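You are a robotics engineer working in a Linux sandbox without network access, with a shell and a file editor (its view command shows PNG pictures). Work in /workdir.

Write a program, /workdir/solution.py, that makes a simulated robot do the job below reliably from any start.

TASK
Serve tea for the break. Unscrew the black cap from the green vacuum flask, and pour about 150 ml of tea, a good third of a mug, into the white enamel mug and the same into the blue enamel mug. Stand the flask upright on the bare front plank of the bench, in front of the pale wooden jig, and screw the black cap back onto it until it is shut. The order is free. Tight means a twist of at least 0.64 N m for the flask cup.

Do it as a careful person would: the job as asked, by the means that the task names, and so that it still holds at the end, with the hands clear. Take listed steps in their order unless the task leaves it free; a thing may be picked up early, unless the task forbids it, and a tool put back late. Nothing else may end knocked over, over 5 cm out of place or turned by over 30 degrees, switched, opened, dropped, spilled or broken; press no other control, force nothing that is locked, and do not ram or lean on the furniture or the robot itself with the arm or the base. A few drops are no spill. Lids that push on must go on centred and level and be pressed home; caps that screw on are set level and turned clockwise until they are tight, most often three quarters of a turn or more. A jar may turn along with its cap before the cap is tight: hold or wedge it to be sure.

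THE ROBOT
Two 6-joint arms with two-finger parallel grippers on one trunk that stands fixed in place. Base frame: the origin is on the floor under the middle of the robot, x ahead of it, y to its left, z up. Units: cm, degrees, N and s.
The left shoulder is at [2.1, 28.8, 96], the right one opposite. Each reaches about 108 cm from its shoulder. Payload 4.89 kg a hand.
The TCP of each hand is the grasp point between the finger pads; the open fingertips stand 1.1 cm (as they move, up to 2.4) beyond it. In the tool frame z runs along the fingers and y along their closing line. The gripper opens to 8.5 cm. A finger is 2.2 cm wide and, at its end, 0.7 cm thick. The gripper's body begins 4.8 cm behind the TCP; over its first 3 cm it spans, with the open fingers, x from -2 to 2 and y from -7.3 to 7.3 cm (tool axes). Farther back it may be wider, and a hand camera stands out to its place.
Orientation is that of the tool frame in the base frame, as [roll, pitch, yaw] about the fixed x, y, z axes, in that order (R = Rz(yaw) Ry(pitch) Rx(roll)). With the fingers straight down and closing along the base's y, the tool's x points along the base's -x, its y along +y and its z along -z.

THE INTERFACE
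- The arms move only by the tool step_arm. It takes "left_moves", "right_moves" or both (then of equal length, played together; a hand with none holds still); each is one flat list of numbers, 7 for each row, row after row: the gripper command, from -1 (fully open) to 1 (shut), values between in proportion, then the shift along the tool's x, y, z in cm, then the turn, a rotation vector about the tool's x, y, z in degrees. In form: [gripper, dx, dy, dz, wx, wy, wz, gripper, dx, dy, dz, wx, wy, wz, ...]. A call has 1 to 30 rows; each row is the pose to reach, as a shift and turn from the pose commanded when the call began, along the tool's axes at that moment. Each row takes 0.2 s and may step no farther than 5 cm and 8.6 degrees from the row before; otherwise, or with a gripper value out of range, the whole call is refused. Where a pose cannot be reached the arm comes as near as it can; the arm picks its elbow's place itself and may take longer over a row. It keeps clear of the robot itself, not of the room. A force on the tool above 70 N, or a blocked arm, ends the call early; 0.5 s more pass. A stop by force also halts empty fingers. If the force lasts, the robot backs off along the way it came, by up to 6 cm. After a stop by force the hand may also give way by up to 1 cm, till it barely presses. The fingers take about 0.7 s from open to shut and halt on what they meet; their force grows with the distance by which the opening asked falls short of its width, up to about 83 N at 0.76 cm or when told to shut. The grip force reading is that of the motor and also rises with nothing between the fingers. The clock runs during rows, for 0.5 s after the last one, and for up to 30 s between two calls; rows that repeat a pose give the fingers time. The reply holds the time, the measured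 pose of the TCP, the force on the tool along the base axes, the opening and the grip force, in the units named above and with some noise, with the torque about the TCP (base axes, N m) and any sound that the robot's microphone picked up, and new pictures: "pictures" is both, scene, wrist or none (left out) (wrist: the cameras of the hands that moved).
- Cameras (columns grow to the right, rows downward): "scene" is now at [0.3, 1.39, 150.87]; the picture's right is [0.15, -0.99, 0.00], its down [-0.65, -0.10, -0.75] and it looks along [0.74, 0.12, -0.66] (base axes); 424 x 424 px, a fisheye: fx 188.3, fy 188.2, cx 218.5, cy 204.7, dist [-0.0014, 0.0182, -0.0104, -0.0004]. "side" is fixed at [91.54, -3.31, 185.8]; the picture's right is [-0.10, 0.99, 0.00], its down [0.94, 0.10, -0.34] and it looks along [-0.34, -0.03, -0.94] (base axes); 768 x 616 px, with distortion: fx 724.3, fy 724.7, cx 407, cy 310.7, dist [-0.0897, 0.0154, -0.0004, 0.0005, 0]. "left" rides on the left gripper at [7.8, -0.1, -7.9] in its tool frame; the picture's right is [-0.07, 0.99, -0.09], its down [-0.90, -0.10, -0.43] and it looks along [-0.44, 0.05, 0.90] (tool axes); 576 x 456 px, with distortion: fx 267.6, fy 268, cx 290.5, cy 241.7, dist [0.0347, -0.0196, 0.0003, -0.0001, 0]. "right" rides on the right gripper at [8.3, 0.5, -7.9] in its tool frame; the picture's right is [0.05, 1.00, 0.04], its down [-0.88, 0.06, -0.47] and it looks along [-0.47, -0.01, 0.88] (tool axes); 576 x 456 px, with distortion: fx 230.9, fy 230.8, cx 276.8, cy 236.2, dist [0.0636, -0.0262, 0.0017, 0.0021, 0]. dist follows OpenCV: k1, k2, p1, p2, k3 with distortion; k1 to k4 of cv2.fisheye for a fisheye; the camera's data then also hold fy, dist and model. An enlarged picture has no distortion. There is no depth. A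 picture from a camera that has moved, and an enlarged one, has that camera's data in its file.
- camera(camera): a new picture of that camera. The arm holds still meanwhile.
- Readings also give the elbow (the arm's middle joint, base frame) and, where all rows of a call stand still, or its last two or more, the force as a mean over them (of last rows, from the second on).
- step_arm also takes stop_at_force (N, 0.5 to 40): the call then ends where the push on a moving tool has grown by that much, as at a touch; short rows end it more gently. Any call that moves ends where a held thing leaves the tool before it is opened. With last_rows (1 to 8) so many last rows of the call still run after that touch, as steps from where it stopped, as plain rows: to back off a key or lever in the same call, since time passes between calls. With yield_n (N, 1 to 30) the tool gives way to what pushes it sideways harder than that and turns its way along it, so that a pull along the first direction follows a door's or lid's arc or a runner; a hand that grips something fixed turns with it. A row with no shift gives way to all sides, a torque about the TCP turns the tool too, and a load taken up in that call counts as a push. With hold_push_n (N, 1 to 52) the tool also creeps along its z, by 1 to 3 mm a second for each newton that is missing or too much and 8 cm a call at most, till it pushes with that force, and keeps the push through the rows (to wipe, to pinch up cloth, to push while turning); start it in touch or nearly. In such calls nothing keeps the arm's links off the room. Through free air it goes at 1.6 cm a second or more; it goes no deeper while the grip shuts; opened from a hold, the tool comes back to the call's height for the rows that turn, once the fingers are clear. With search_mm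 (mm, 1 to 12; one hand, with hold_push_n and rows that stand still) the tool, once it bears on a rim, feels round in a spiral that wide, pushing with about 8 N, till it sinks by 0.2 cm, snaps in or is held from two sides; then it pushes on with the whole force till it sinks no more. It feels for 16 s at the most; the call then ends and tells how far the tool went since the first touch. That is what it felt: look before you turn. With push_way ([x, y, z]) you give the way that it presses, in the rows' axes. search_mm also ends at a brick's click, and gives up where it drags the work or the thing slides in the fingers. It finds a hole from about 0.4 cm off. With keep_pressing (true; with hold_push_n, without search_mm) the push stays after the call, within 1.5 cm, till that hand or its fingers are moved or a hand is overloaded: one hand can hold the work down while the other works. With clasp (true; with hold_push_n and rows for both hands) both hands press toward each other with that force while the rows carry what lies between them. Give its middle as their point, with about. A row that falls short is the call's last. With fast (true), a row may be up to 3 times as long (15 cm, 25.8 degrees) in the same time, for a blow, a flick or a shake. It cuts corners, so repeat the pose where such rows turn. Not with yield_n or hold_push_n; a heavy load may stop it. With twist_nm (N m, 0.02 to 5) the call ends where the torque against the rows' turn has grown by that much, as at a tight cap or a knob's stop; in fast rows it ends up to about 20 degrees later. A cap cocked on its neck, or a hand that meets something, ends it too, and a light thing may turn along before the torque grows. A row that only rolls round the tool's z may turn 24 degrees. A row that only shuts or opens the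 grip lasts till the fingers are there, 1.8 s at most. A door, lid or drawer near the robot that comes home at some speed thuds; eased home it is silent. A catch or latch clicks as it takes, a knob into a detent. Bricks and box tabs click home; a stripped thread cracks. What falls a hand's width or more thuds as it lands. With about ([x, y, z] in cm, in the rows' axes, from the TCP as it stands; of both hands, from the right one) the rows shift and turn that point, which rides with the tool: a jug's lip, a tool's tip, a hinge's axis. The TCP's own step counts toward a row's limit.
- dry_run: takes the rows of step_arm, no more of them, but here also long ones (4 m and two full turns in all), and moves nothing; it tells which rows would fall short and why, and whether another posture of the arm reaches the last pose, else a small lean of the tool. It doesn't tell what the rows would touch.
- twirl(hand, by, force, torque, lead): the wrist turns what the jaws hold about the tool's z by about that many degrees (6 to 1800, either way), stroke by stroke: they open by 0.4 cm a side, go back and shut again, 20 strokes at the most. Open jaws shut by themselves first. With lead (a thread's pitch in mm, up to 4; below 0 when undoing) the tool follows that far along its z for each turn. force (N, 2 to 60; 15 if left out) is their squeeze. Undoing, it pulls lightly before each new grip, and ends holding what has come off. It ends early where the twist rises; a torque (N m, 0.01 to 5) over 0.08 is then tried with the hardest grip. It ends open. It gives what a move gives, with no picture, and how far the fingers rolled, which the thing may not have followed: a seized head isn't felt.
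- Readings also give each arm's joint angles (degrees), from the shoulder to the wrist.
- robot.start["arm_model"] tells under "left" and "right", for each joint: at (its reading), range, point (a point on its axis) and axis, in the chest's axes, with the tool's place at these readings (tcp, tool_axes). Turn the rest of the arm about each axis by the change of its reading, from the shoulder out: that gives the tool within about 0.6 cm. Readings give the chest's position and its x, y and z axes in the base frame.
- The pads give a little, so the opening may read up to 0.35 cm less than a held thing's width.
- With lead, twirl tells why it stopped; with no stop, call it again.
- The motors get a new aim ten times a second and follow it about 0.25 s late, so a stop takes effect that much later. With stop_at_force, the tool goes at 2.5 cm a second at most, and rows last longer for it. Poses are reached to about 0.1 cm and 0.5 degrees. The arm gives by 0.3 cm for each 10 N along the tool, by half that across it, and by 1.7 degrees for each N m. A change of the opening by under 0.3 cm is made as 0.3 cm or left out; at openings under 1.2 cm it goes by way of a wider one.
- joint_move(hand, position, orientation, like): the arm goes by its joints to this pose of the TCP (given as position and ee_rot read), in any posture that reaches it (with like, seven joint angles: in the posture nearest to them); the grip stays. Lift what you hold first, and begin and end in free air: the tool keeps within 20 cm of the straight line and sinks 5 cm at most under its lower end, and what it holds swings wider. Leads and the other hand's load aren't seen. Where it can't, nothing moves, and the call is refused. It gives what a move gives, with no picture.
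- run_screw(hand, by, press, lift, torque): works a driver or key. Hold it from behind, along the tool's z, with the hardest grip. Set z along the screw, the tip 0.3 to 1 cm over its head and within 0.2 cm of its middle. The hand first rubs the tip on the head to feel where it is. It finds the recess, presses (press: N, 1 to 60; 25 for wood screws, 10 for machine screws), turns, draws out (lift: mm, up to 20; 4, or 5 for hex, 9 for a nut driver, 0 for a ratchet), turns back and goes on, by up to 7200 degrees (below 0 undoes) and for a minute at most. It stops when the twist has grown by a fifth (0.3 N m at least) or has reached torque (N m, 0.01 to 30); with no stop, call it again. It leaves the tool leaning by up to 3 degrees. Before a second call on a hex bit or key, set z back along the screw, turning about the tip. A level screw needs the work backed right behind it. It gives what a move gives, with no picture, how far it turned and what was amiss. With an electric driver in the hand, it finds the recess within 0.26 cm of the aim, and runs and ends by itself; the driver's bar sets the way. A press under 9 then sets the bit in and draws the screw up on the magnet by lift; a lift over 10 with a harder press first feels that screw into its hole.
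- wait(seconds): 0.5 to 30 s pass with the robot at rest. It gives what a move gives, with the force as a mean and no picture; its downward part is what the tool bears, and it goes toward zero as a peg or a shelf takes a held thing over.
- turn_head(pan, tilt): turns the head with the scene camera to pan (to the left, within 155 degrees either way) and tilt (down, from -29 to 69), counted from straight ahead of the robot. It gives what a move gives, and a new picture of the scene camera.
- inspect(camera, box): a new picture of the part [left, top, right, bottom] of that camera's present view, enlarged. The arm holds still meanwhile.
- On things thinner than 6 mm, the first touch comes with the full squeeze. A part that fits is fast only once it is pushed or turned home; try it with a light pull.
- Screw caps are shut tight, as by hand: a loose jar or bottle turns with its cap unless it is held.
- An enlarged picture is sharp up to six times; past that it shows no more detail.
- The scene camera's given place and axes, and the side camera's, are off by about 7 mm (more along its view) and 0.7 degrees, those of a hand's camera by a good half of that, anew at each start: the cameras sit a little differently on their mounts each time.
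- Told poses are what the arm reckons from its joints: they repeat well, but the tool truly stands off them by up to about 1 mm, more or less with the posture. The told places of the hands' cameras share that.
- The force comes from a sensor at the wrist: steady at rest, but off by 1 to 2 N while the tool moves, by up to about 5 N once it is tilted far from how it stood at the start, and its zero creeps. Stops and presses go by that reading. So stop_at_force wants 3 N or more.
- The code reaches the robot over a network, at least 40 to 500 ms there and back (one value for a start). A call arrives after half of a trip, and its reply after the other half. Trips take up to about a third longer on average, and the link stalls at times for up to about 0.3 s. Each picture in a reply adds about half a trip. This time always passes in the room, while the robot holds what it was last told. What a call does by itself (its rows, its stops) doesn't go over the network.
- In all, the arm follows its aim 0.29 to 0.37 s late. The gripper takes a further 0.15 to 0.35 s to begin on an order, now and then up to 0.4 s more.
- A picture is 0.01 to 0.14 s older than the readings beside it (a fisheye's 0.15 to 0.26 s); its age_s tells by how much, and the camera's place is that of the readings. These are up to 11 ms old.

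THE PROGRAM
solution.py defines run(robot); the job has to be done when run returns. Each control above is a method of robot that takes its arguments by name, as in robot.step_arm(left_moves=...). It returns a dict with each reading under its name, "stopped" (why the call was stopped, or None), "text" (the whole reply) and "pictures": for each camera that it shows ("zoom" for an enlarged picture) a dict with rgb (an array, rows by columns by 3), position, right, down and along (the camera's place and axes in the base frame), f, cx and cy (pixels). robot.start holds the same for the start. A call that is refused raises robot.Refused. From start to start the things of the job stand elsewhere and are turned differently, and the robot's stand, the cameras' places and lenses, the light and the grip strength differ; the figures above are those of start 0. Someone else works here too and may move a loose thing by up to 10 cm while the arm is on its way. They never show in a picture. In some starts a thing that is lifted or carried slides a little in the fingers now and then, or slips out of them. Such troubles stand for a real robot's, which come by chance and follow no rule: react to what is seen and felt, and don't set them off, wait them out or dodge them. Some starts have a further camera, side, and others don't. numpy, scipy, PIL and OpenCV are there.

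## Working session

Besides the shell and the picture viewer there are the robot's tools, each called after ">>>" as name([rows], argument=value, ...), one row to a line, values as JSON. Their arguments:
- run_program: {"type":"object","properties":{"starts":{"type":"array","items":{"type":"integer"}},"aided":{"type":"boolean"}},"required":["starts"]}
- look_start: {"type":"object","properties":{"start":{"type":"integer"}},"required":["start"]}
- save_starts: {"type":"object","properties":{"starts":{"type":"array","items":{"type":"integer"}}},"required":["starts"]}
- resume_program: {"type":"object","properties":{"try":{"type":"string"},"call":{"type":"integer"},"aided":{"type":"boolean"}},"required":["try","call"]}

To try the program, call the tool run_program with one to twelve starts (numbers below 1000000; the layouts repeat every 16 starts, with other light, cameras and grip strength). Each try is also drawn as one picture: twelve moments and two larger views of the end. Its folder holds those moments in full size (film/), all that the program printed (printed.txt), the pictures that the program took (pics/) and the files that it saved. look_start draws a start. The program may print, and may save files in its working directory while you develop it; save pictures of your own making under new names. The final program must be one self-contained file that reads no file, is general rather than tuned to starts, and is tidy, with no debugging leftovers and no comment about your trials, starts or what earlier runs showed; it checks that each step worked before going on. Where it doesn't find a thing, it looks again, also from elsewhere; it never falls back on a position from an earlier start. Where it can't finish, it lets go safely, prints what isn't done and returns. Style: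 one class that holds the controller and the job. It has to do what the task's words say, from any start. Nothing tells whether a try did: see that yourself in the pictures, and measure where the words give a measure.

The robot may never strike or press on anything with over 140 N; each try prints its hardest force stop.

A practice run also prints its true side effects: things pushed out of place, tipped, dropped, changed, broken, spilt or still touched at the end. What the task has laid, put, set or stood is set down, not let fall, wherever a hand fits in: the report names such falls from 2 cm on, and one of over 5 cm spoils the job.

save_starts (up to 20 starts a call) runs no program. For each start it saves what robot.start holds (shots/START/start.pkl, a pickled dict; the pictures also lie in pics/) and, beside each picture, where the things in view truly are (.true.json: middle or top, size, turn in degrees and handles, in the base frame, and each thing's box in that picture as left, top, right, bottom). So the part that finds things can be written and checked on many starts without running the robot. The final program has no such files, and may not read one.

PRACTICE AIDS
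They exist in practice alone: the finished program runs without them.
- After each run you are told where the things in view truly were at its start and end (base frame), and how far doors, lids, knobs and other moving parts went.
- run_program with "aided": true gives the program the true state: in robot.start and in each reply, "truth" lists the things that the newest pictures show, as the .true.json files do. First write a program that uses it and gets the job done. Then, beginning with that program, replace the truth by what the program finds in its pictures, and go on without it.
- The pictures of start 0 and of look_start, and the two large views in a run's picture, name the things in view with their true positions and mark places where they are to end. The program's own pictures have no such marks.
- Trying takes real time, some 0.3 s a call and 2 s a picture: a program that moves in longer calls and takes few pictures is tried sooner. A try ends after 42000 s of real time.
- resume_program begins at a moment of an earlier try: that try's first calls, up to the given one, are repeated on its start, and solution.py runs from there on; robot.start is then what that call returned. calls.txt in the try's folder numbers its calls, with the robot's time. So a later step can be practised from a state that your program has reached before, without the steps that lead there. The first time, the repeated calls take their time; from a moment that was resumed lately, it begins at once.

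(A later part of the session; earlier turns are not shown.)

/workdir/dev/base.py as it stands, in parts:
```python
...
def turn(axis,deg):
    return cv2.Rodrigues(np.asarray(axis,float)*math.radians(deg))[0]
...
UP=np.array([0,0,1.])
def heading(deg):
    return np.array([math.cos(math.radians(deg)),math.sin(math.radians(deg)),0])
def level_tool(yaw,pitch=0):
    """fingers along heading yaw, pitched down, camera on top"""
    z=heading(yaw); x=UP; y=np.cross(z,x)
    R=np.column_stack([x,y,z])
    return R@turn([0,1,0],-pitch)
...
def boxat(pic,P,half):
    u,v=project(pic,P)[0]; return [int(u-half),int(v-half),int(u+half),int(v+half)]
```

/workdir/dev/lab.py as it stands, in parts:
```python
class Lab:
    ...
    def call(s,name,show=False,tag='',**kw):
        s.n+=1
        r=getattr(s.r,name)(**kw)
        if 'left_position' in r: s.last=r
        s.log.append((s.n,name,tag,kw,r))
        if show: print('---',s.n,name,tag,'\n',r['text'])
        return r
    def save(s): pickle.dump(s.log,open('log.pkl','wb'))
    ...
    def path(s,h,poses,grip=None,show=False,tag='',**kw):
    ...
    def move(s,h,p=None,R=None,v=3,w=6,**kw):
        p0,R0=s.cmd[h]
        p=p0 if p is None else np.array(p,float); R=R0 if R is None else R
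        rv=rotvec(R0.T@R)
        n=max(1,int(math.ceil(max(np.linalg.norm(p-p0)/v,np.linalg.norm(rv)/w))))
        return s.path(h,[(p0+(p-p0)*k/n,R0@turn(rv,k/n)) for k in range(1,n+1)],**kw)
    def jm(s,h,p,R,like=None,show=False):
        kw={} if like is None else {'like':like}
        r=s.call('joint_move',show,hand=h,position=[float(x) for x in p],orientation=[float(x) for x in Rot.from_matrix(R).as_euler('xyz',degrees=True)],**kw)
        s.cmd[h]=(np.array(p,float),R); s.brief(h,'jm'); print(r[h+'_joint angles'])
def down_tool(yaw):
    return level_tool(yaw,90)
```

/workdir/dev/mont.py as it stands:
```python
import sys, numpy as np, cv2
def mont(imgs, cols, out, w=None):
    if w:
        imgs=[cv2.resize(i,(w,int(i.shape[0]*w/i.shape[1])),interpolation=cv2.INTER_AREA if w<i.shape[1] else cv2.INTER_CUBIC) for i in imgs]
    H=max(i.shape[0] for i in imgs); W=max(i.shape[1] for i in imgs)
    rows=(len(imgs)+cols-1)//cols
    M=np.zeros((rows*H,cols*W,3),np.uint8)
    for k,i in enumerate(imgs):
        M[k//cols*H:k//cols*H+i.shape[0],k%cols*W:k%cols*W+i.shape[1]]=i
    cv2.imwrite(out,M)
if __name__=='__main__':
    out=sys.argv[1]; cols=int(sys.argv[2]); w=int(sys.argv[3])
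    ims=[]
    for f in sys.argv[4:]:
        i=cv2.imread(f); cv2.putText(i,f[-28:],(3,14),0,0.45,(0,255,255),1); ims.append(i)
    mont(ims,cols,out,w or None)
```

```bash
cd /workdir; python3 - <<'E'
s=open('dev/lab.py').read()
s=s.replace("        r=getattr(s.r,name)(**kw)\n","        import time; t=time.time()\n        r=getattr(s.r,name)(**kw)\n        r['wall']=(t,time.time())\n")
open('dev/lab.py','w').write(s)
E
cat > dev/e4.py <<'E'
def run(robot):
    L=Lab(robot); L.brief=lambda *a:None
    try:
        H='left'
        L.call('turn_head',pan=0,tilt=38)
        R=level_tool(0,5); p=np.array([52,30,104.])
        L.jm(H,p,R,like=[10,20,0,110,40,-80,0])
        def w():
            r=L.call('wait',seconds=0.5); return r[H+'_mean force']
        def pose(th,arm=0):
            Q=turn([1,0,0],th); return p+arm*(turn([1,0,0],80)@UP-Q@UP),Q@R
        L.move(H,*pose(80)); th=80
        for arm,step,n,seq in ((0,2,2,[1,-1,1,-1,1,-1]),(0,2,10,[1,1,1,-1,-1,-1]),(0,0.5,5,[1,1,1,-1,-1,-1]),(12,2,10,[1,1,1,-1,-1,-1]),(12,2,2,[1,1,1,-1,-1,-1]),(0,0,3,[1,1,1])):
            out=[w()]
            for sg in seq:
                L.path(H,[pose(a,arm) for a in np.linspace(th,th+sg*step,n+1)[1:]]); th+=sg*step
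                out.append(w())
            print(arm,step,n,'z',[o[2] for o in out],'y',[o[1] for o in out])
    finally:
        L.save()
E
cat dev/base.py dev/lab.py dev/e4.py > solution.py
```

```text
(no output)
```

>>> run_program(starts=[1,2,4])

```text
start 1: the program ran to its end; ended at 117 s after 75 calls; force stops 0; side effects: none; picture: runs/006_start1/film.png
truly, at the start (base frame, cm): vacuum flask middle [75.4, 17.3, 88.7], turned 18.0 degrees; enamel mug middle [79.8, 37.3, 80.0], turned -176.0 degrees; enamel mug middle [76.1, -3.7, 80.0], turned -84.0 degrees; bare bench front top [80.9, 5.6, 76.0], turned -89.0 degrees; flask cup middle [75.4, 17.3, 99.2], turned 18.0 degrees
truly, at the end (base frame, cm): vacuum flask middle [75.4, 17.3, 88.7], turned 18.0 degrees; enamel mug middle [79.8, 37.3, 80.0], turned -176.0 degrees; enamel mug middle [76.1, -3.7, 80.0], turned -84.0 degrees; bare bench front top [80.9, 5.6, 76.0], turned -89.0 degrees; flask cup middle [75.4, 17.3, 99.2], turned 18.0 degrees
[-3.9, -15.3, 0.0, 137.6, 27.4, -85.9, -0.2]
0 2 2 z [1.09, 1.36, 1.47, 1.24, 1.2, 1.47, 1.45] y [-3.23, -3.08, -3.09, -3.07, -3.15, -3.11, -3.15]
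0 2 10 z [1.46, 1.02, 1.13, 1.15, 1.09, 1.04, 1.43] y [-3.15, -2.98, -3.06, -2.85, -3.08, -3.2, -3.23]
0 0.5 5 z [1.45, 1.49, 1.55, 1.49, 1.5, 1.61, 1.56] y [-3.26, -3.21, -2.98, -2.97, -2.99, -2.95, -3.17]
12 2 10 z [1.55, 1.24, 0.71, 0.97, 1.82, 1.62, 1.88] y [-3.15, -3.1, -3.05, -3.03, -3.06, -2.91, -2.83]
12 2 2 z [1.85, 1.22, 1.03, 0.9, 1.62, 1.5, 1.96] y [-2.86, -2.98, -2.97, -2.93, -2.98, -3.15, -3.21]
0 0 3 z [1.97, 1.98, 1.99, 1.97] y [-3.23, -3.19, -3.16, -3.17]

start 2: the program ran to its end; ended at 126 s after 75 calls; force stops 0; side effects: none; picture: runs/006_start2/film.png
truly, at the start (base frame, cm): vacuum flask middle [83.3, 12.0, 89.5], turned 142.0 degrees; enamel mug middle [93.8, 23.6, 80.9], turned 160.0 degrees; enamel mug middle [90.7, -18.6, 80.9], turned -21.0 degrees; bare bench front top [87.1, -2.6, 76.9], turned -94.0 degrees; flask cup middle [83.3, 12.0, 100.2], turned -139.0 degrees
truly, at the end (base frame, cm): vacuum flask middle [83.3, 12.0, 89.5], turned 142.0 degrees; enamel mug middle [93.8, 23.6, 80.9], turned 160.0 degrees; enamel mug middle [90.7, -18.6, 80.9], turned -21.0 degrees; bare bench front top [87.1, -2.6, 76.9], turned -94.0 degrees; flask cup middle [83.3, 12.0, 100.2], turned -139.0 degrees
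[-4.0, -15.4, 0.0, 137.6, 27.3, -85.8, -0.4]
0 2 2 z [3.36, 3.0, 2.71, 3.11, 3.15, 3.29, 2.75] y [-2.34, -2.37, -2.35, -2.01, -1.89, -2.2, -1.93]
0 2 10 z [2.77, 3.06, 2.41, 2.55, 2.95, 3.21, 3.36] y [-1.94, -2.52, -2.61, -2.1, -2.33, -2.27, -2.22]
0 0.5 5 z [3.34, 3.19, 2.76, 2.98, 2.98, 2.81, 2.89] y [-2.24, -2.33, -2.42, -2.09, -2.07, -2.07, -2.15]
12 2 10 z [2.92, 3.06, 3.37, 2.67, 3.34, 3.54, 3.58] y [-2.18, -2.47, -2.5, -2.35, -2.53, -2.33, -1.8]
12 2 2 z [3.59, 3.41, 3.23, 2.81, 3.77, 3.36, 3.88] y [-1.82, -2.33, -2.29, -2.3, -2.53, -2.47, -2.01]
0 0 3 z [3.91, 3.89, 3.91, 3.94] y [-2.01, -2.0, -2.08, -2.08]

start 4: the program ran to its end; ended at 111 s after 75 calls; force stops 0; side effects: none; picture: runs/006_start4/film.png
truly, at the start (base frame, cm): vacuum flask middle [79.0, -15.3, 90.4], turned -125.0 degrees; enamel mug middle [80.9, 23.7, 81.8], turned -168.0 degrees; enamel mug middle [84.5, -45.3, 81.8], turned 114.0 degrees; bare bench front top [86.3, -9.8, 77.8], turned -96.0 degrees; flask cup middle [79.0, -15.3, 101.0], turned -125.0 degrees
truly, at the end (base frame, cm): vacuum flask middle [79.0, -15.3, 90.4], turned -125.0 degrees; enamel mug middle [80.9, 23.7, 81.8], turned -168.0 degrees; enamel mug middle [84.5, -45.3, 81.8], turned 114.0 degrees; bare bench front top [86.3, -9.8, 77.8], turned -96.0 degrees; flask cup middle [79.0, -15.3, 101.0], turned -125.0 degrees
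[-3.9, -15.3, 0.0, 137.7, 27.4, -85.9, -0.2]
0 2 2 z [0.29, 0.33, 0.26, 0.1, 0.05, 0.08, -0.04] y [0.95, 0.31, 0.47, 0.65, 0.39, 0.56, 0.27]
0 2 10 z [-0.06, -0.08, -0.07, 0.19, 0.31, 0.07, 0.12] y [0.3, 0.25, 0.29, 0.45, 0.46, 0.51, 0.37]
0 0.5 5 z [0.11, 0.09, 0.12, 0.22, 0.23, 0.36, 0.54] y [0.31, 0.24, 0.23, 0.12, 0.18, 0.33, 0.42]
12 2 10 z [0.56, -0.17, -0.3, -0.54, 0.03, 0.2, 0.01] y [0.44, 0.32, 0.44, 0.15, 0.4, 0.26, 0.18]
12 2 2 z [0.01, -0.06, -0.46, -0.44, -0.12, 0.07, 0.09] y [0.18, 0.21, 0.32, 0.29, 0.06, 0.21, 0.15]
0 0 3 z [0.11, 0.14, 0.13, 0.1] y [0.21, 0.22, 0.22, 0.22]
```

```bash
cd /workdir; for r in runs/00[5-7]*; do python3 -c "
import pickle,time
L=pickle.load(open('$r/log.pkl','rb'))
print('$r',time.ctime(L[0][4]['wall'][0]),time.ctime(L[-1][4]['wall'][1]),L[-1][4]['clock'],[(x[1][:4],x[4]['clock'],round(x[4]['wall'][1]-x[4]['wall'][0],1)) for x in L[:9]])
"; done
```

```text
runs/006_start1 Mon Jan  4 12:46:27 2027 Mon Jan  4 12:47:42 2027 117.3 [('turn', 1.4, 1.3), ('join', 5.8, 2.9), ('step', 9.4, 2.3), ('wait', 10.6, 0.9), ('step', 11.8, 0.7), ('wait', 12.9, 0.7), ('step', 14.1, 0.8), ('wait', 15.2, 0.7), ('step', 16.4, 0.9)]
runs/006_start2 Mon Jan  4 12:46:26 2027 Mon Jan  4 12:47:45 2027 126.0 [('turn', 1.4, 1.5), ('join', 6.1, 2.9), ('step', 9.8, 2.3), ('wait', 11.1, 0.9), ('step', 12.4, 0.8), ('wait', 13.7, 0.7), ('step', 15.0, 0.8), ('wait', 16.2, 1.0), ('step', 17.5, 0.8)]
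runs/006_start4 Mon Jan  4 12:46:26 2027 Mon Jan  4 12:47:37 2027 111.4 [('turn', 1.3, 1.3), ('join', 5.7, 2.7), ('step', 9.2, 2.1), ('wait', 10.3, 0.8), ('step', 11.4, 0.7), ('wait', 12.5, 0.6), ('step', 13.6, 0.7), ('wait', 14.7, 0.6), ('step', 15.8, 1.0)]
```

```bash
cd /workdir; python3 -c "
import sys; sys.path.insert(0,'dev')
from base import *
from mont import mont
ims=[]
for n in ('092','126','138','151','164','169'):
    im=cv2.imread(f'runs/004_start3/pics/{n}_zoom.png')[140:350,130:310]
    ims.append(cv2.resize(im,None,fx=3,fy=3,interpolation=cv2.INTER_CUBIC))
mont(ims,3,'dev/m1.png')
"
```

```text
(no output)
```

View /workdir/dev/m1.png

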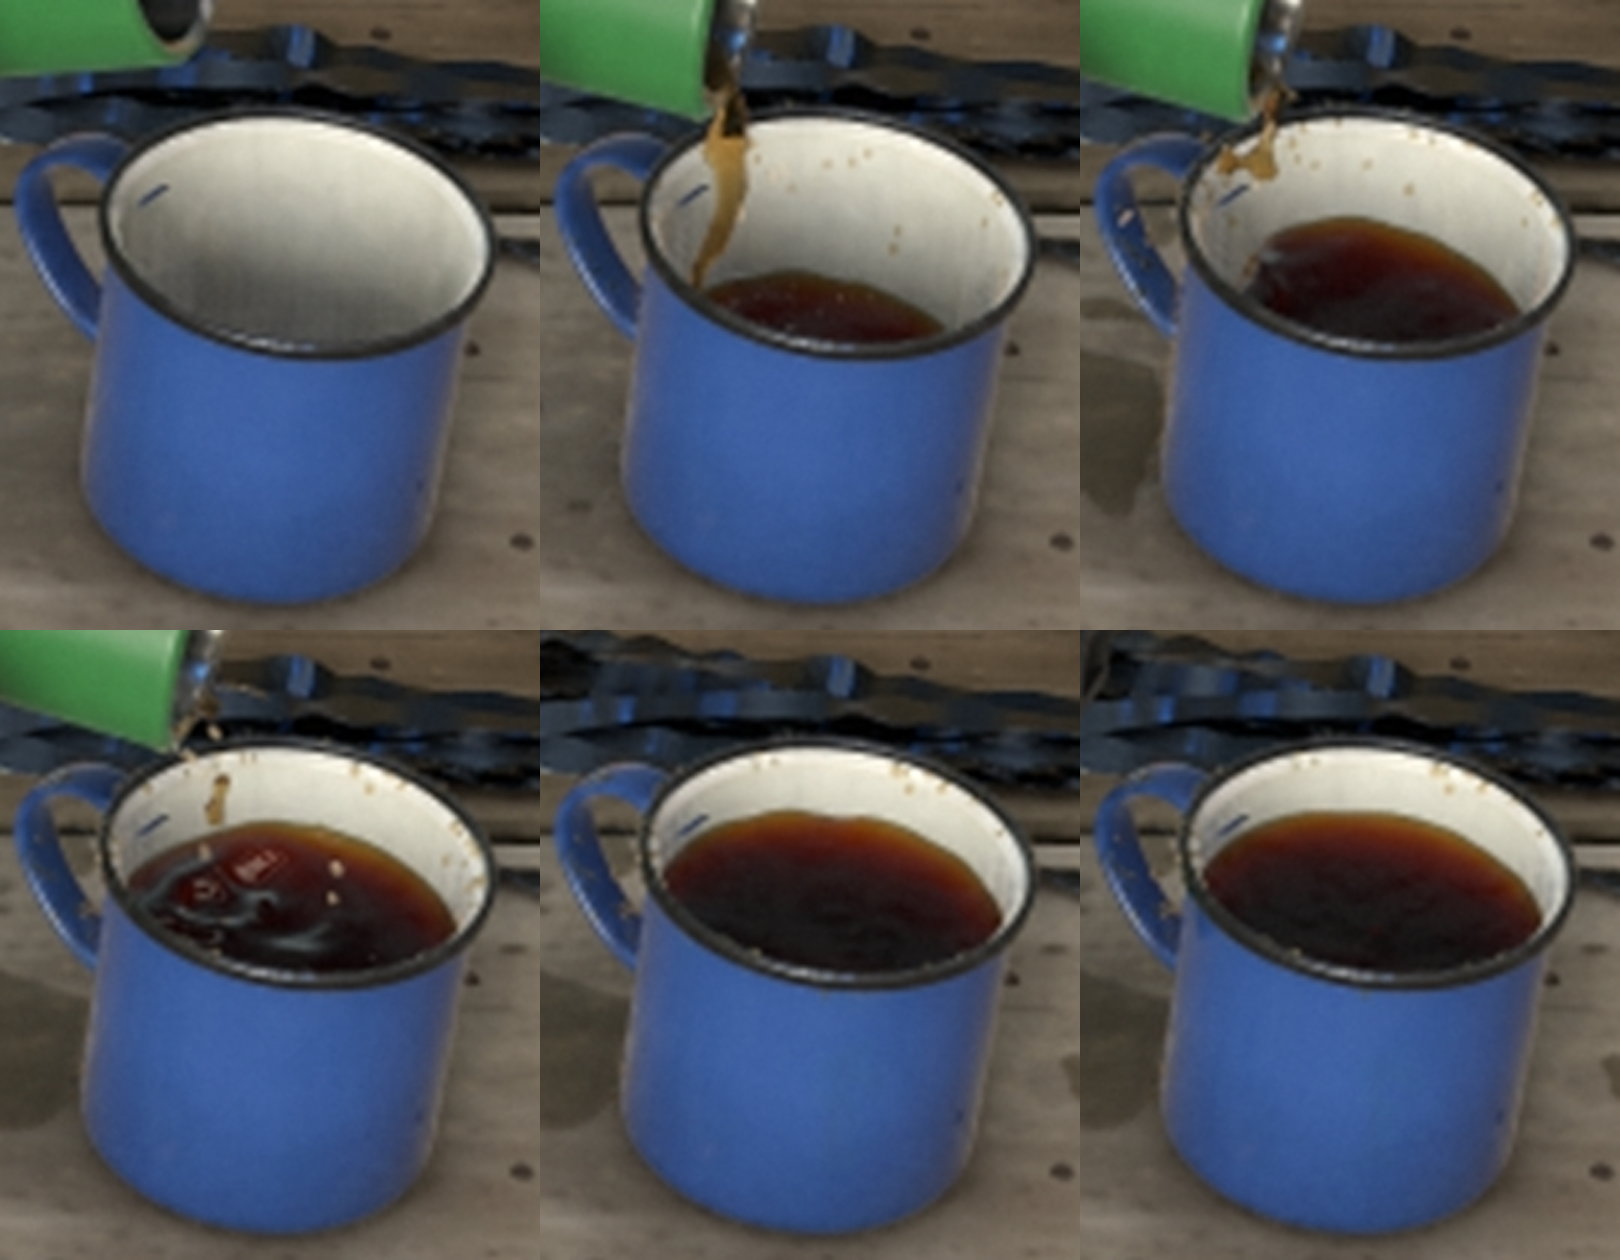

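```bash
cd /workdir; cat > dev/e5.py <<'E'
def run(robot):
    L=Lab(robot); L.brief=lambda *a:None
    try:
        r=L.call('turn_head',pan=0,tilt=38); sc=r['pictures']['scene']
        T=r['truth']
        f=[t for t in T if t['name']=='vacuum flask'][0]; zb=f['foot_top_z'][0]
        F=np.array([*f['centre'][:2],zb])
        mugs=sorted([np.array([*t['centre'][:2],zb])-1.6*heading(t['yaw']) for t in T if 'mug' in t['name']],key=lambda m:m[1])
        H,C,sg=('right','left',-1) if F[1]>5 else ('left','right',1)
        M=mugs[1] if H=='left' else mugs[0]
        key=round(F[1])
        sched={2:[80,84,88,92,96,102,110],17:[82,88,94,100,108],-13:[85,92,100,110],-15:[78,82,86,90,95,100,110]}[key]
        yaw=-25*sg
        R=level_tool(yaw,5)
        L.jm(H,F-heading(yaw)*18+UP*22,R,like=[10,20,0,110,40,-80,0])
        L.move(H,F-heading(yaw)*9+UP*13)
        L.move(H,F+heading(yaw)*0.2+UP*13,v=1.5)
        L.move(H,grip=1)
        Rc=down_tool(180)
        L.move(C,F+UP*31,Rc)
        L.move(C,F+UP*23,Rc,v=1.5,stop_at_force=8)
        L.move(C,grip=1)
        r=L.call('twirl',hand=C,by=-720,force=60,torque=3,lead=-3); print(r['text'][-100:])
        L.cmd[C]=L.pose(C)
        L.move(C,L.cmd[C][0]+UP*5.5,v=1)
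        L.move(C,np.array([60,-40*sg,zb+30]))
        print('cap grip',L.last[C+'_opening'])
        p,R=L.cmd[H]
        d=heading(yaw-90*sg); lip=R.T@(F+UP*25.3+d*2.6-p)
        yaw=-10*sg; R=level_tool(yaw,5); d=heading(yaw-90*sg); ax=np.cross(UP,d)
        def pose(th):
            Rt=turn(ax,th)@R
            c,s=math.cos(math.radians(th)),math.sin(math.radians(th))
            z=max(9.5+max(0,5*c),25.3*c+1.2*s+1.5)
            back=0.3+max(0,60-th)*0.14
            return M+UP*z-d*back-Rt@lip,Rt
        L.move(H,p+UP*2,v=0.5)
        L.move(H,p+UP*10,v=2)
        L.move(H,pose(0)[0]+UP*8.5,pose(0)[1],v=2)
        L.move(H,*pose(0),v=2,pictures='wrist')
        print('flask grip',L.last[H+'_opening'])
        L.call('inspect',tag='empty',camera='scene',box=boxat(sc,M+UP*8,17))
        L.path(H,[pose(a) for a in 72*(1-np.cos(np.linspace(0,np.pi,16)[1:]))/2],tag='tilt'); th=72
        f0=L.last[H+'_force'][2]
        for t in sched:
            r=L.path(H,[pose((th+t)/2)]+[pose(t)]*4,tag='th%d'%t); th=t
            out=[(r['clock'],r.get(H+'_mean force',[0,0,0])[2])]
            for i in range(2):
                r=L.path(H,[pose(t)],tag='hold'); out.append((r['clock'],r.get(H+'_mean force',[0,0,0])[2]))
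            L.call('inspect',tag='th%d'%t,camera='scene',box=boxat(sc,M+UP*8,17))
            print(t,out,flush=True)
            if r[H+'_force'][2]-f0>3.2: break
        L.path(H,[pose(a) for a in np.linspace(th,0,16)[1:]],tag='back')
        L.call('inspect',tag='end',camera='scene',box=boxat(sc,M+UP*8,17))
        for i in range(3): L.call('wait',seconds=0.5)
        L.call('inspect',tag='end',camera='scene',box=boxat(sc,M+UP*8,17))
    finally:
        L.save()
E
cat dev/base.py dev/lab.py dev/e5.py > solution.py
```

```text
(no output)
```

>>> run_program(starts=[3,1,9,4], aided=true)

```text
start 3: the program ran to its end; ended at 104 s after 43 calls; force stops 0; side effects: flask is still touched; flask/cap is still touched; picture: runs/007_start3/film.png
truly, at the start (base frame, cm): vacuum flask middle [73.4, 1.6, 89.7], turned 79.0 degrees; enamel mug middle [89.1, 37.2, 81.1], turned 129.0 degrees; enamel mug middle [85.5, -19.1, 81.1], turned 46.0 degrees; bare bench front top [82.4, -1.0, 77.1], turned -90.0 degrees; flask cup middle [73.4, 1.6, 100.3], turned 125.0 degrees
truly, at the end (base frame, cm): vacuum flask middle [92.2, 47.1, 91.3], turned 94.0 degrees; enamel mug middle [89.1, 37.2, 81.1], turned 129.0 degrees; enamel mug middle [85.5, -19.1, 81.1], turned 46.0 degrees; bare bench front top [82.4, -1.0, 77.1], turned -90.0 degrees; flask cup middle [61.8, -34.6, 107.1], turned 114.0 degrees
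[16.3, 9.0, 0.0, 124.1, 38.0, -81.2, -0.8]
 [0.0, 38.0]
fingers rolled: -350.0
strokes: 3
stopped: it has come off its thread and is still held
cap grip 7.29
flask grip 7.2
80 [(72.2, -7.9), (73.4, -7.91), (74.6, -7.87)]
84 [(77.1, -7.87), (78.3, -7.73), (79.5, -7.6)]
88 [(82.0, -7.1), (83.2, -6.69), (84.4, -6.45)]
92 [(86.9, -6.08), (88.1, -5.69), (89.3, -5.54)]
96 [(91.8, -4.97), (93.0, -4.81), (94.2, -4.74)]

start 1: the program ran to its end; ended at 108 s after 43 calls; force stops 1, the hardest at 77 N; side effects: spilled 345 ml or g; mug was pushed out of place; flask is still touched; flask/cap is still touched; something was spilt; picture: runs/007_start1/film.png
truly, at the start (base frame, cm): vacuum flask middle [75.4, 17.3, 88.7], turned 18.0 degrees; enamel mug middle [79.8, 37.3, 80.0], turned -176.0 degrees; enamel mug middle [76.1, -3.7, 80.0], turned -84.0 degrees; bare bench front top [80.9, 5.6, 76.0], turned -89.0 degrees; flask cup middle [75.4, 17.3, 99.2], turned 18.0 degrees
truly, at the end (base frame, cm): vacuum flask middle [78.1, -13.3, 88.8], turned 9.0 degrees; enamel mug middle [79.8, 37.3, 80.0], turned -176.0 degrees; enamel mug middle [68.2, -24.9, 80.0], turned -173.0 degrees; bare bench front top [80.9, 5.6, 76.0], turned -89.0 degrees; flask cup middle [59.8, 40.0, 106.1], turned 159.0 degrees; raffia tie middle [92.1, -2.1, 76.3]; raffia tie middle [97.2, -1.5, 76.2]; raffia tie middle [97.2, -0.7, 76.5]; raffia tie middle [98.0, -1.2, 76.6]; raffia tie middle [95.9, 1.9, 76.2]; raffia tie middle [98.1, 0.9, 76.2]; raffia tie middle [99.5, -0.6, 76.5]; raffia tie middle [100.8, -0.9, 76.2]; raffia tie middle [99.8, 2.7, 76.2]; raffia tie middle [98.9, 4.8, 76.2]; red-marked batten middle [108.1, 1.2, 83.1], turned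 -89.0 degrees
[38.1, 27.6, 0.0, 99.2, 31.5, -103.1, 1.2]
[-0.1, 37.9]
fingers rolled: -500.0
strokes: 4
stopped: it has come off its thread and is still held
cap grip 7.33
flask grip 7.14
82 [(81.9, -9.02), (82.9, -9.17), (83.9, -9.14)]
88 [(85.9, -8.5), (86.9, -7.98), (87.8, -7.73)]
94 [(90.1, -7.4), (91.1, -6.9), (92.1, -6.67)]
100 [(94.1, -6.16), (95.1, -6.07), (96.0, -6.01)]
108 [(98.1, -5.45), (99.0, -5.45), (100.0, -5.46)]

start 9: the program ran to its end; ended at 97 s after 35 calls; force stops 0; side effects: flask is still touched; flask/cap is still touched; picture: runs/007_start9/film.png
truly, at the start (base frame, cm): vacuum flask middle [76.2, -13.2, 90.1], turned -101.0 degrees; enamel mug middle [78.8, 14.3, 81.5], turned -65.0 degrees; enamel mug middle [81.5, -49.4, 81.5], turned 5.0 degrees; bare bench front top [83.9, -11.3, 77.5], turned -96.0 degrees; flask cup middle [76.2, -13.2, 100.7], turned -101.0 degrees
truly, at the end (base frame, cm): vacuum flask middle [79.9, 26.9, 91.5], turned -86.0 degrees; enamel mug middle [78.8, 14.3, 81.5], turned -65.0 degrees; enamel mug middle [81.5, -49.4, 81.5], turned 5.0 degrees; bare bench front top [83.9, -11.3, 77.5], turned -96.0 degrees; flask cup middle [60.1, -40.0, 107.4], turned 58.0 degrees
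[33.7, 23.4, 0.0, 103.4, 31.8, -98.7, 1.0]
 [0.0, 38.1]
fingers rolled: -520.0
strokes: 4
stopped: it has come off its thread and is still held
cap grip 7.28
flask grip 7.2
85 [(80.1, -6.62), (81.0, -6.46), (82.0, -6.32)]
92 [(83.8, -5.64), (84.8, -4.94), (85.7, -4.64)]
100 [(87.6, -3.69), (88.5, -3.55), (89.4, -3.46)]

start 4: the program ran to its end; ended at 114 s after 51 calls; force stops 0; side effects: flask is still touched; flask/cap is still touched; picture: runs/007_start4/film.png
truly, at the start (base frame, cm): vacuum flask middle [79.0, -15.3, 90.4], turned -125.0 degrees; enamel mug middle [80.9, 23.7, 81.8], turned -168.0 degrees; enamel mug middle [84.5, -45.3, 81.8], turned 114.0 degrees; bare bench front top [86.3, -9.8, 77.8], turned -96.0 degrees; flask cup middle [79.0, -15.3, 101.0], turned -125.0 degrees
truly, at the end (base frame, cm): vacuum flask middle [84.5, 35.3, 92.1], turned -110.0 degrees; enamel mug middle [80.9, 23.7, 81.8], turned -168.0 degrees; enamel mug middle [84.5, -45.3, 81.8], turned 114.0 degrees; bare bench front top [86.3, -9.8, 77.8], turned -96.0 degrees; flask cup middle [60.0, -40.0, 107.7], turned 34.0 degrees
[33.7, 27.1, 0.0, 97.2, 29.5, -98.4, 0.7]
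 [0.0, 38.0]
fingers rolled: -520.0
strokes: 4
stopped: it has come off its thread and is still held
cap grip 7.28
flask grip 7.24
78 [(82.5, -6.84), (83.5, -6.84), (84.4, -6.84)]
82 [(86.3, -7.27), (87.2, -7.27), (88.2, -7.23)]
86 [(90.0, -6.87), (90.9, -6.53), (91.8, -6.36)]
90 [(93.7, -5.99), (94.6, -5.56), (95.6, -5.37)]
95 [(97.4, -4.72), (98.3, -4.43), (99.3, -4.33)]
100 [(101.1, -3.87), (102.0, -3.72), (103.0, -3.75)]
110 [(104.8, -4.13), (105.7, -4.17), (106.7, -4.19)]
```

```bash
cd /workdir; for r in $(ls -d runs/* | tail -4); do python3 -c "
import pickle,time
L=pickle.load(open('$r/log.pkl','rb'))
print('$r',time.ctime(L[0][4]['wall'][0]),time.ctime(L[-1][4]['wall'][1]),' '.join('%s:%s/%s/%d'%(x[1][:3],x[2],x[4].get('clock'),x[4]['wall'][1]-x[4]['wall'][0]) for x in L))
"; done
```

```text
runs/007_start1 Mon Jan  4 12:49:18 2027 Mon Jan  4 13:00:33 2027 tur:/1.3/1 joi:/6.2/3 ste:/7.9/1 ste:/10.1/1 ste:/12.3/2 ste:/15.3/4 ste:/19.2/5 ste:/21.4/3 twi:/61.1/58 ste:/63.0/3 ste:/65.8/4 ste:/68.0/3 ste:/70.2/14 ste:/74.1/7 ste:/76.0/4 ins:empty/None/0 ste:tilt/80.1/29 ste:th82/81.9/27 ste:hold/82.9/23 ste:hold/83.9/24 ins:th82/None/5 ste:th88/85.9/54 ste:hold/86.9/33 ste:hold/87.8/26 ins:th88/None/13 ste:th94/90.1/55 ste:hold/91.1/29 ste:hold/92.1/24 ins:th94/None/7 ste:th100/94.1/31 ste:hold/95.1/11 ste:hold/96.0/10 ins:th100/None/6 ste:th108/98.1/17 ste:hold/99.0/7 ste:hold/100.0/5 ins:th108/None/6 ste:back/104.0/31 ins:end/None/12 wai:/105.5/15 wai:/106.6/14 wai:/107.8/15 ins:end/None/8
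runs/007_start3 Mon Jan  4 12:49:18 2027 Mon Jan  4 13:09:17 2027 tur:/1.4/1 joi:/6.1/3 ste:/8.1/1 ste:/10.5/2 ste:/12.9/2 ste:/16.3/5 ste:/20.5/6 ste:/22.9/4 twi:/48.0/48 ste:/50.2/4 ste:/54.0/7 ste:/55.8/3 ste:/57.6/3 ste:/63.6/11 ste:/65.6/4 ins:empty/None/1 ste:tilt/70.2/7 ste:th80/72.2/32 ste:hold/73.4/37 ste:hold/74.6/38 ins:th80/None/12 ste:th84/77.1/78 ste:hold/78.3/47 ste:hold/79.5/47 ins:th84/None/15 ste:th88/82.0/81 ste:hold/83.2/41 ste:hold/84.4/41 ins:th88/None/14 ste:th92/86.9/104 ste:hold/88.1/57 ste:hold/89.3/52 ins:th92/None/14 ste:th96/91.8/74 ste:hold/93.0/35 ste:hold/94.2/32 ins:th96/None/11 ste:back/98.7/111 ins:end/None/8 wai:/100.6/28 wai:/102.0/26 wai:/103.3/25 ins:end/None/7
runs/007_start4 Mon Jan  4 12:49:18 2027 Mon Jan  4 13:09:32 2027 tur:/1.3/1 joi:/5.9/3 ste:/7.7/1 ste:/9.8/1 ste:/12.0/2 ste:/15.1/4 ste:/19.1/5 ste:/21.3/3 twi:/61.3/68 ste:/63.2/3 ste:/66.2/5 ste:/67.7/2 ste:/69.3/2 ste:/75.2/10 ste:/76.9/3 ins:empty/None/0 ste:tilt/80.8/6 ste:th78/82.5/26 ste:hold/83.5/22 ste:hold/84.4/22 ins:th78/None/2 ste:th82/86.3/52 ste:hold/87.2/35 ste:hold/88.2/33 ins:th82/None/3 ste:th86/90.0/85 ste:hold/90.9/43 ste:hold/91.8/35 ins:th86/None/4 ste:th90/93.7/68 ste:hold/94.6/38 ste:hold/95.6/41 ins:th90/None/5 ste:th95/97.4/94 ste:hold/98.3/45 ste:hold/99.3/35 ins:th95/None/2 ste:th100/101.1/56 ste:hold/102.0/31 ste:hold/103.0/24 ins:th100/None/4 ste:th110/104.8/48 ste:hold/105.7/23 ste:hold/106.7/20 ins:th110/None/3 ste:back/110.5/89 ins:end/None/3 wai:/111.6/25 wai:/112.7/24 wai:/113.7/25 ins:end/None/2
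runs/007_start9 Mon Jan  4 12:49:23 2027 Mon Jan  4 13:01:46 2027 tur:/1.4/1 joi:/6.0/3 ste:/7.7/1 ste:/9.9/1 ste:/12.0/2 ste:/15.1/4 ste:/19.0/5 ste:/21.3/3 twi:/60.0/68 ste:/61.9/3 ste:/64.8/6 ste:/66.3/2 ste:/67.8/3 ste:/72.8/9 ste:/74.5/3 ins:empty/None/0 ste:tilt/78.4/7 ste:th85/80.1/43 ste:hold/81.0/33 ste:hold/82.0/33 ins:th85/None/4 ste:th92/83.8/73 ste:hold/84.8/37 ste:hold/85.7/37 ins:th92/None/6 ste:th100/87.6/67 ste:hold/88.5/26 ste:hold/89.4/26 ins:th100/None/5 ste:back/93.3/99 ins:end/None/4 wai:/94.5/38 wai:/95.7/39 wai:/96.8/27 ins:end/None/5
```

```bash
cd /workdir; python3 -c "
import pickle,time
L=pickle.load(open('runs/007_start1/log.pkl','rb'))
for n,name,tag,kw,r in L[:18]:
    if 'clock' in r: print(n,name,tag,r['clock'],r['right_position'],r['right_force'],r['right_opening'],r['stopped'],[ (k,r[k]) for k in r if not k.startswith(('left','right','chest','head')) and k not in('text','clock','pictures','truth','wall','stopped')],[(t['name'][:3],t['centre'],t['tilt']) for t in r.get('truth',[]) if t['name'][:3] in('vac','ena')])
"; python3 dev/mont.py dev/m1.png 6 300 runs/007_start1/pics/*zoom.png runs/007_start1/pics/0[1-9]*right.png runs/007_start3/pics/*zoom.png runs/007_start4/pics/*zoom.png runs/007_start9/pics/*zoom.png
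```

```text
1 turn_head  1.3 [46.78, -8.05, 115.28] [0.0, 0.2, 0.0] 8.5 None [] [('vac', [75.4, 17.3, 88.7], 0), ('ena', [79.8, 37.3, 80.0], 0), ('ena', [76.1, -3.7, 80.0], 0)]
2 joint_move  6.2 [59.05, 9.69, 97.98] [-0.5, 1.4, -1.3] 8.5 None [] [('vac', [75.4, 17.3, 88.7], 0), ('ena', [79.8, 37.3, 80.0], 0), ('ena', [76.1, -3.7, 80.0], 0)]
3 step_arm  7.9 [67.27, 13.51, 89.04] [-0.8, 1.1, -0.8] 8.5 None [] [('vac', [75.4, 17.3, 88.7], 0), ('ena', [79.8, 37.3, 80.0], 0), ('ena', [76.1, -3.7, 80.0], 0)]
4 step_arm  10.1 [75.53, 17.35, 88.97] [-0.7, 1.1, -0.9] 8.5 None [] [('vac', [75.4, 17.3, 88.7], 0), ('ena', [79.8, 37.3, 80.0], 0), ('ena', [76.1, -3.7, 80.0], 0)]
5 step_arm  12.3 [75.57, 17.32, 89.02] [-0.2, -1.5, -0.5] 7.33 None [] [('vac', [75.5, 17.4, 88.7], 1), ('ena', [79.8, 37.3, 80.0], 0), ('ena', [76.1, -3.7, 80.0], 0)]
6 step_arm  15.3 [75.56, 17.33, 89.02] [-0.6, -1.5, -0.2] 7.33 None [] [('vac', [75.4, 17.4, 88.7], 1), ('ena', [79.8, 37.3, 80.0], 0), ('ena', [76.1, -3.7, 80.0], 0)]
7 step_arm  19.2 [75.57, 17.33, 89.02] [-0.1, -1.9, -0.6] 7.33 None [] [('vac', [75.5, 17.4, 88.7], 1), ('ena', [79.8, 37.3, 80.0], 0), ('ena', [76.1, -3.7, 80.0], 0)]
8 step_arm  21.4 [75.57, 17.28, 89.0] [-0.6, -4.1, -0.8] 7.33 None [] [('vac', [75.4, 17.4, 88.7], 0), ('ena', [79.8, 37.3, 80.0], 0), ('ena', [76.1, -3.7, 80.0], 0)]
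9 twirl  61.1 [75.54, 17.32, 89.0] [0.2, 0.6, -1.3] 7.33 it has come off its thread and is still held [('fingers rolled', -500.0), ('strokes', 4)] [('vac', [75.4, 17.4, 88.7], 0), ('ena', [79.8, 37.3, 80.0], 0), ('ena', [76.1, -3.7, 80.0], 0)]
10 step_arm  63.0 [75.54, 17.32, 89.0] [0.5, 0.8, -1.3] 7.33 None [] [('vac', [75.4, 17.4, 88.7], 0), ('ena', [79.8, 37.3, 80.0], 0), ('ena', [76.1, -3.7, 80.0], 0)]
11 step_arm  65.8 [75.53, 17.32, 89.0] [0.4, -0.2, -1.2] 7.33 None [] [('vac', [75.4, 17.4, 88.7], 0), ('ena', [79.8, 37.3, 80.0], 0), ('ena', [76.1, -3.7, 80.0], 0)]
12 step_arm  68.0 [75.53, 17.33, 90.88] [-0.4, 1.4, -9.0] 7.29 None [] [('vac', [75.4, 17.4, 89.0], 0), ('ena', [79.8, 37.3, 80.0], 0), ('ena', [76.1, -3.7, 80.0], 0)]
13 step_arm  70.2 [75.56, 17.32, 99.0] [-0.6, 1.1, -8.3] 7.22 None [] [('vac', [75.5, 17.4, 92.2], 0), ('ena', [79.8, 37.3, 80.0], 0), ('ena', [76.1, -3.7, 80.0], 0)]
14 step_arm  74.1 [78.11, -13.27, 98.86] [-0.5, 1.2, -8.3] 7.22 None [] [('vac', [78.1, -13.2, 92.0], 0), ('ena', [79.8, 37.3, 80.0], 0), ('ena', [72.5, -20.8, 80.0], 0)]
15 step_arm  76.0 [78.43, -13.28, 94.7] [-1.6, 0.4, -5.6] 7.14 stopped in row 5 (right hand): the force on the tool passed its limit at 77 N (the readings are from after the stop); the commanded pose is now the measured one [('stops so far', '1, the hardest at 77 N'), ('stopped in row 5 (right hand)', 'the force on the tool passed its limit at 77 N (the readings are from after the stop); the commanded pose is now the measured one')] [('vac', [78.3, -13.2, 88.7], 0), ('ena', [79.8, 37.3, 80.0], 0), ('ena', [72.5, -20.8, 80.0], 0)]
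17 step_arm tilt 80.1 [78.52, -14.69, 85.65] [0.0, 0.8, -8.6] 7.18 None [('stops so far', '1, the hardest at 77 N')] [('vac', [78.6, -17.4, 84.6], 71), ('ena', [79.8, 37.3, 80.0], 0), ('ena', [68.2, -24.9, 80.0], 0)]
18 step_arm th82 81.9 [78.55, -14.68, 86.97] [-0.6, 1.5, -9.1] 7.18 None [('stops so far', '1, the hardest at 77 N')] [('vac', [78.6, -17.6, 86.5], 81), ('ena', [79.8, 37.3, 80.0], 0), ('ena', [68.2, -24.9, 80.0], 0)]
```

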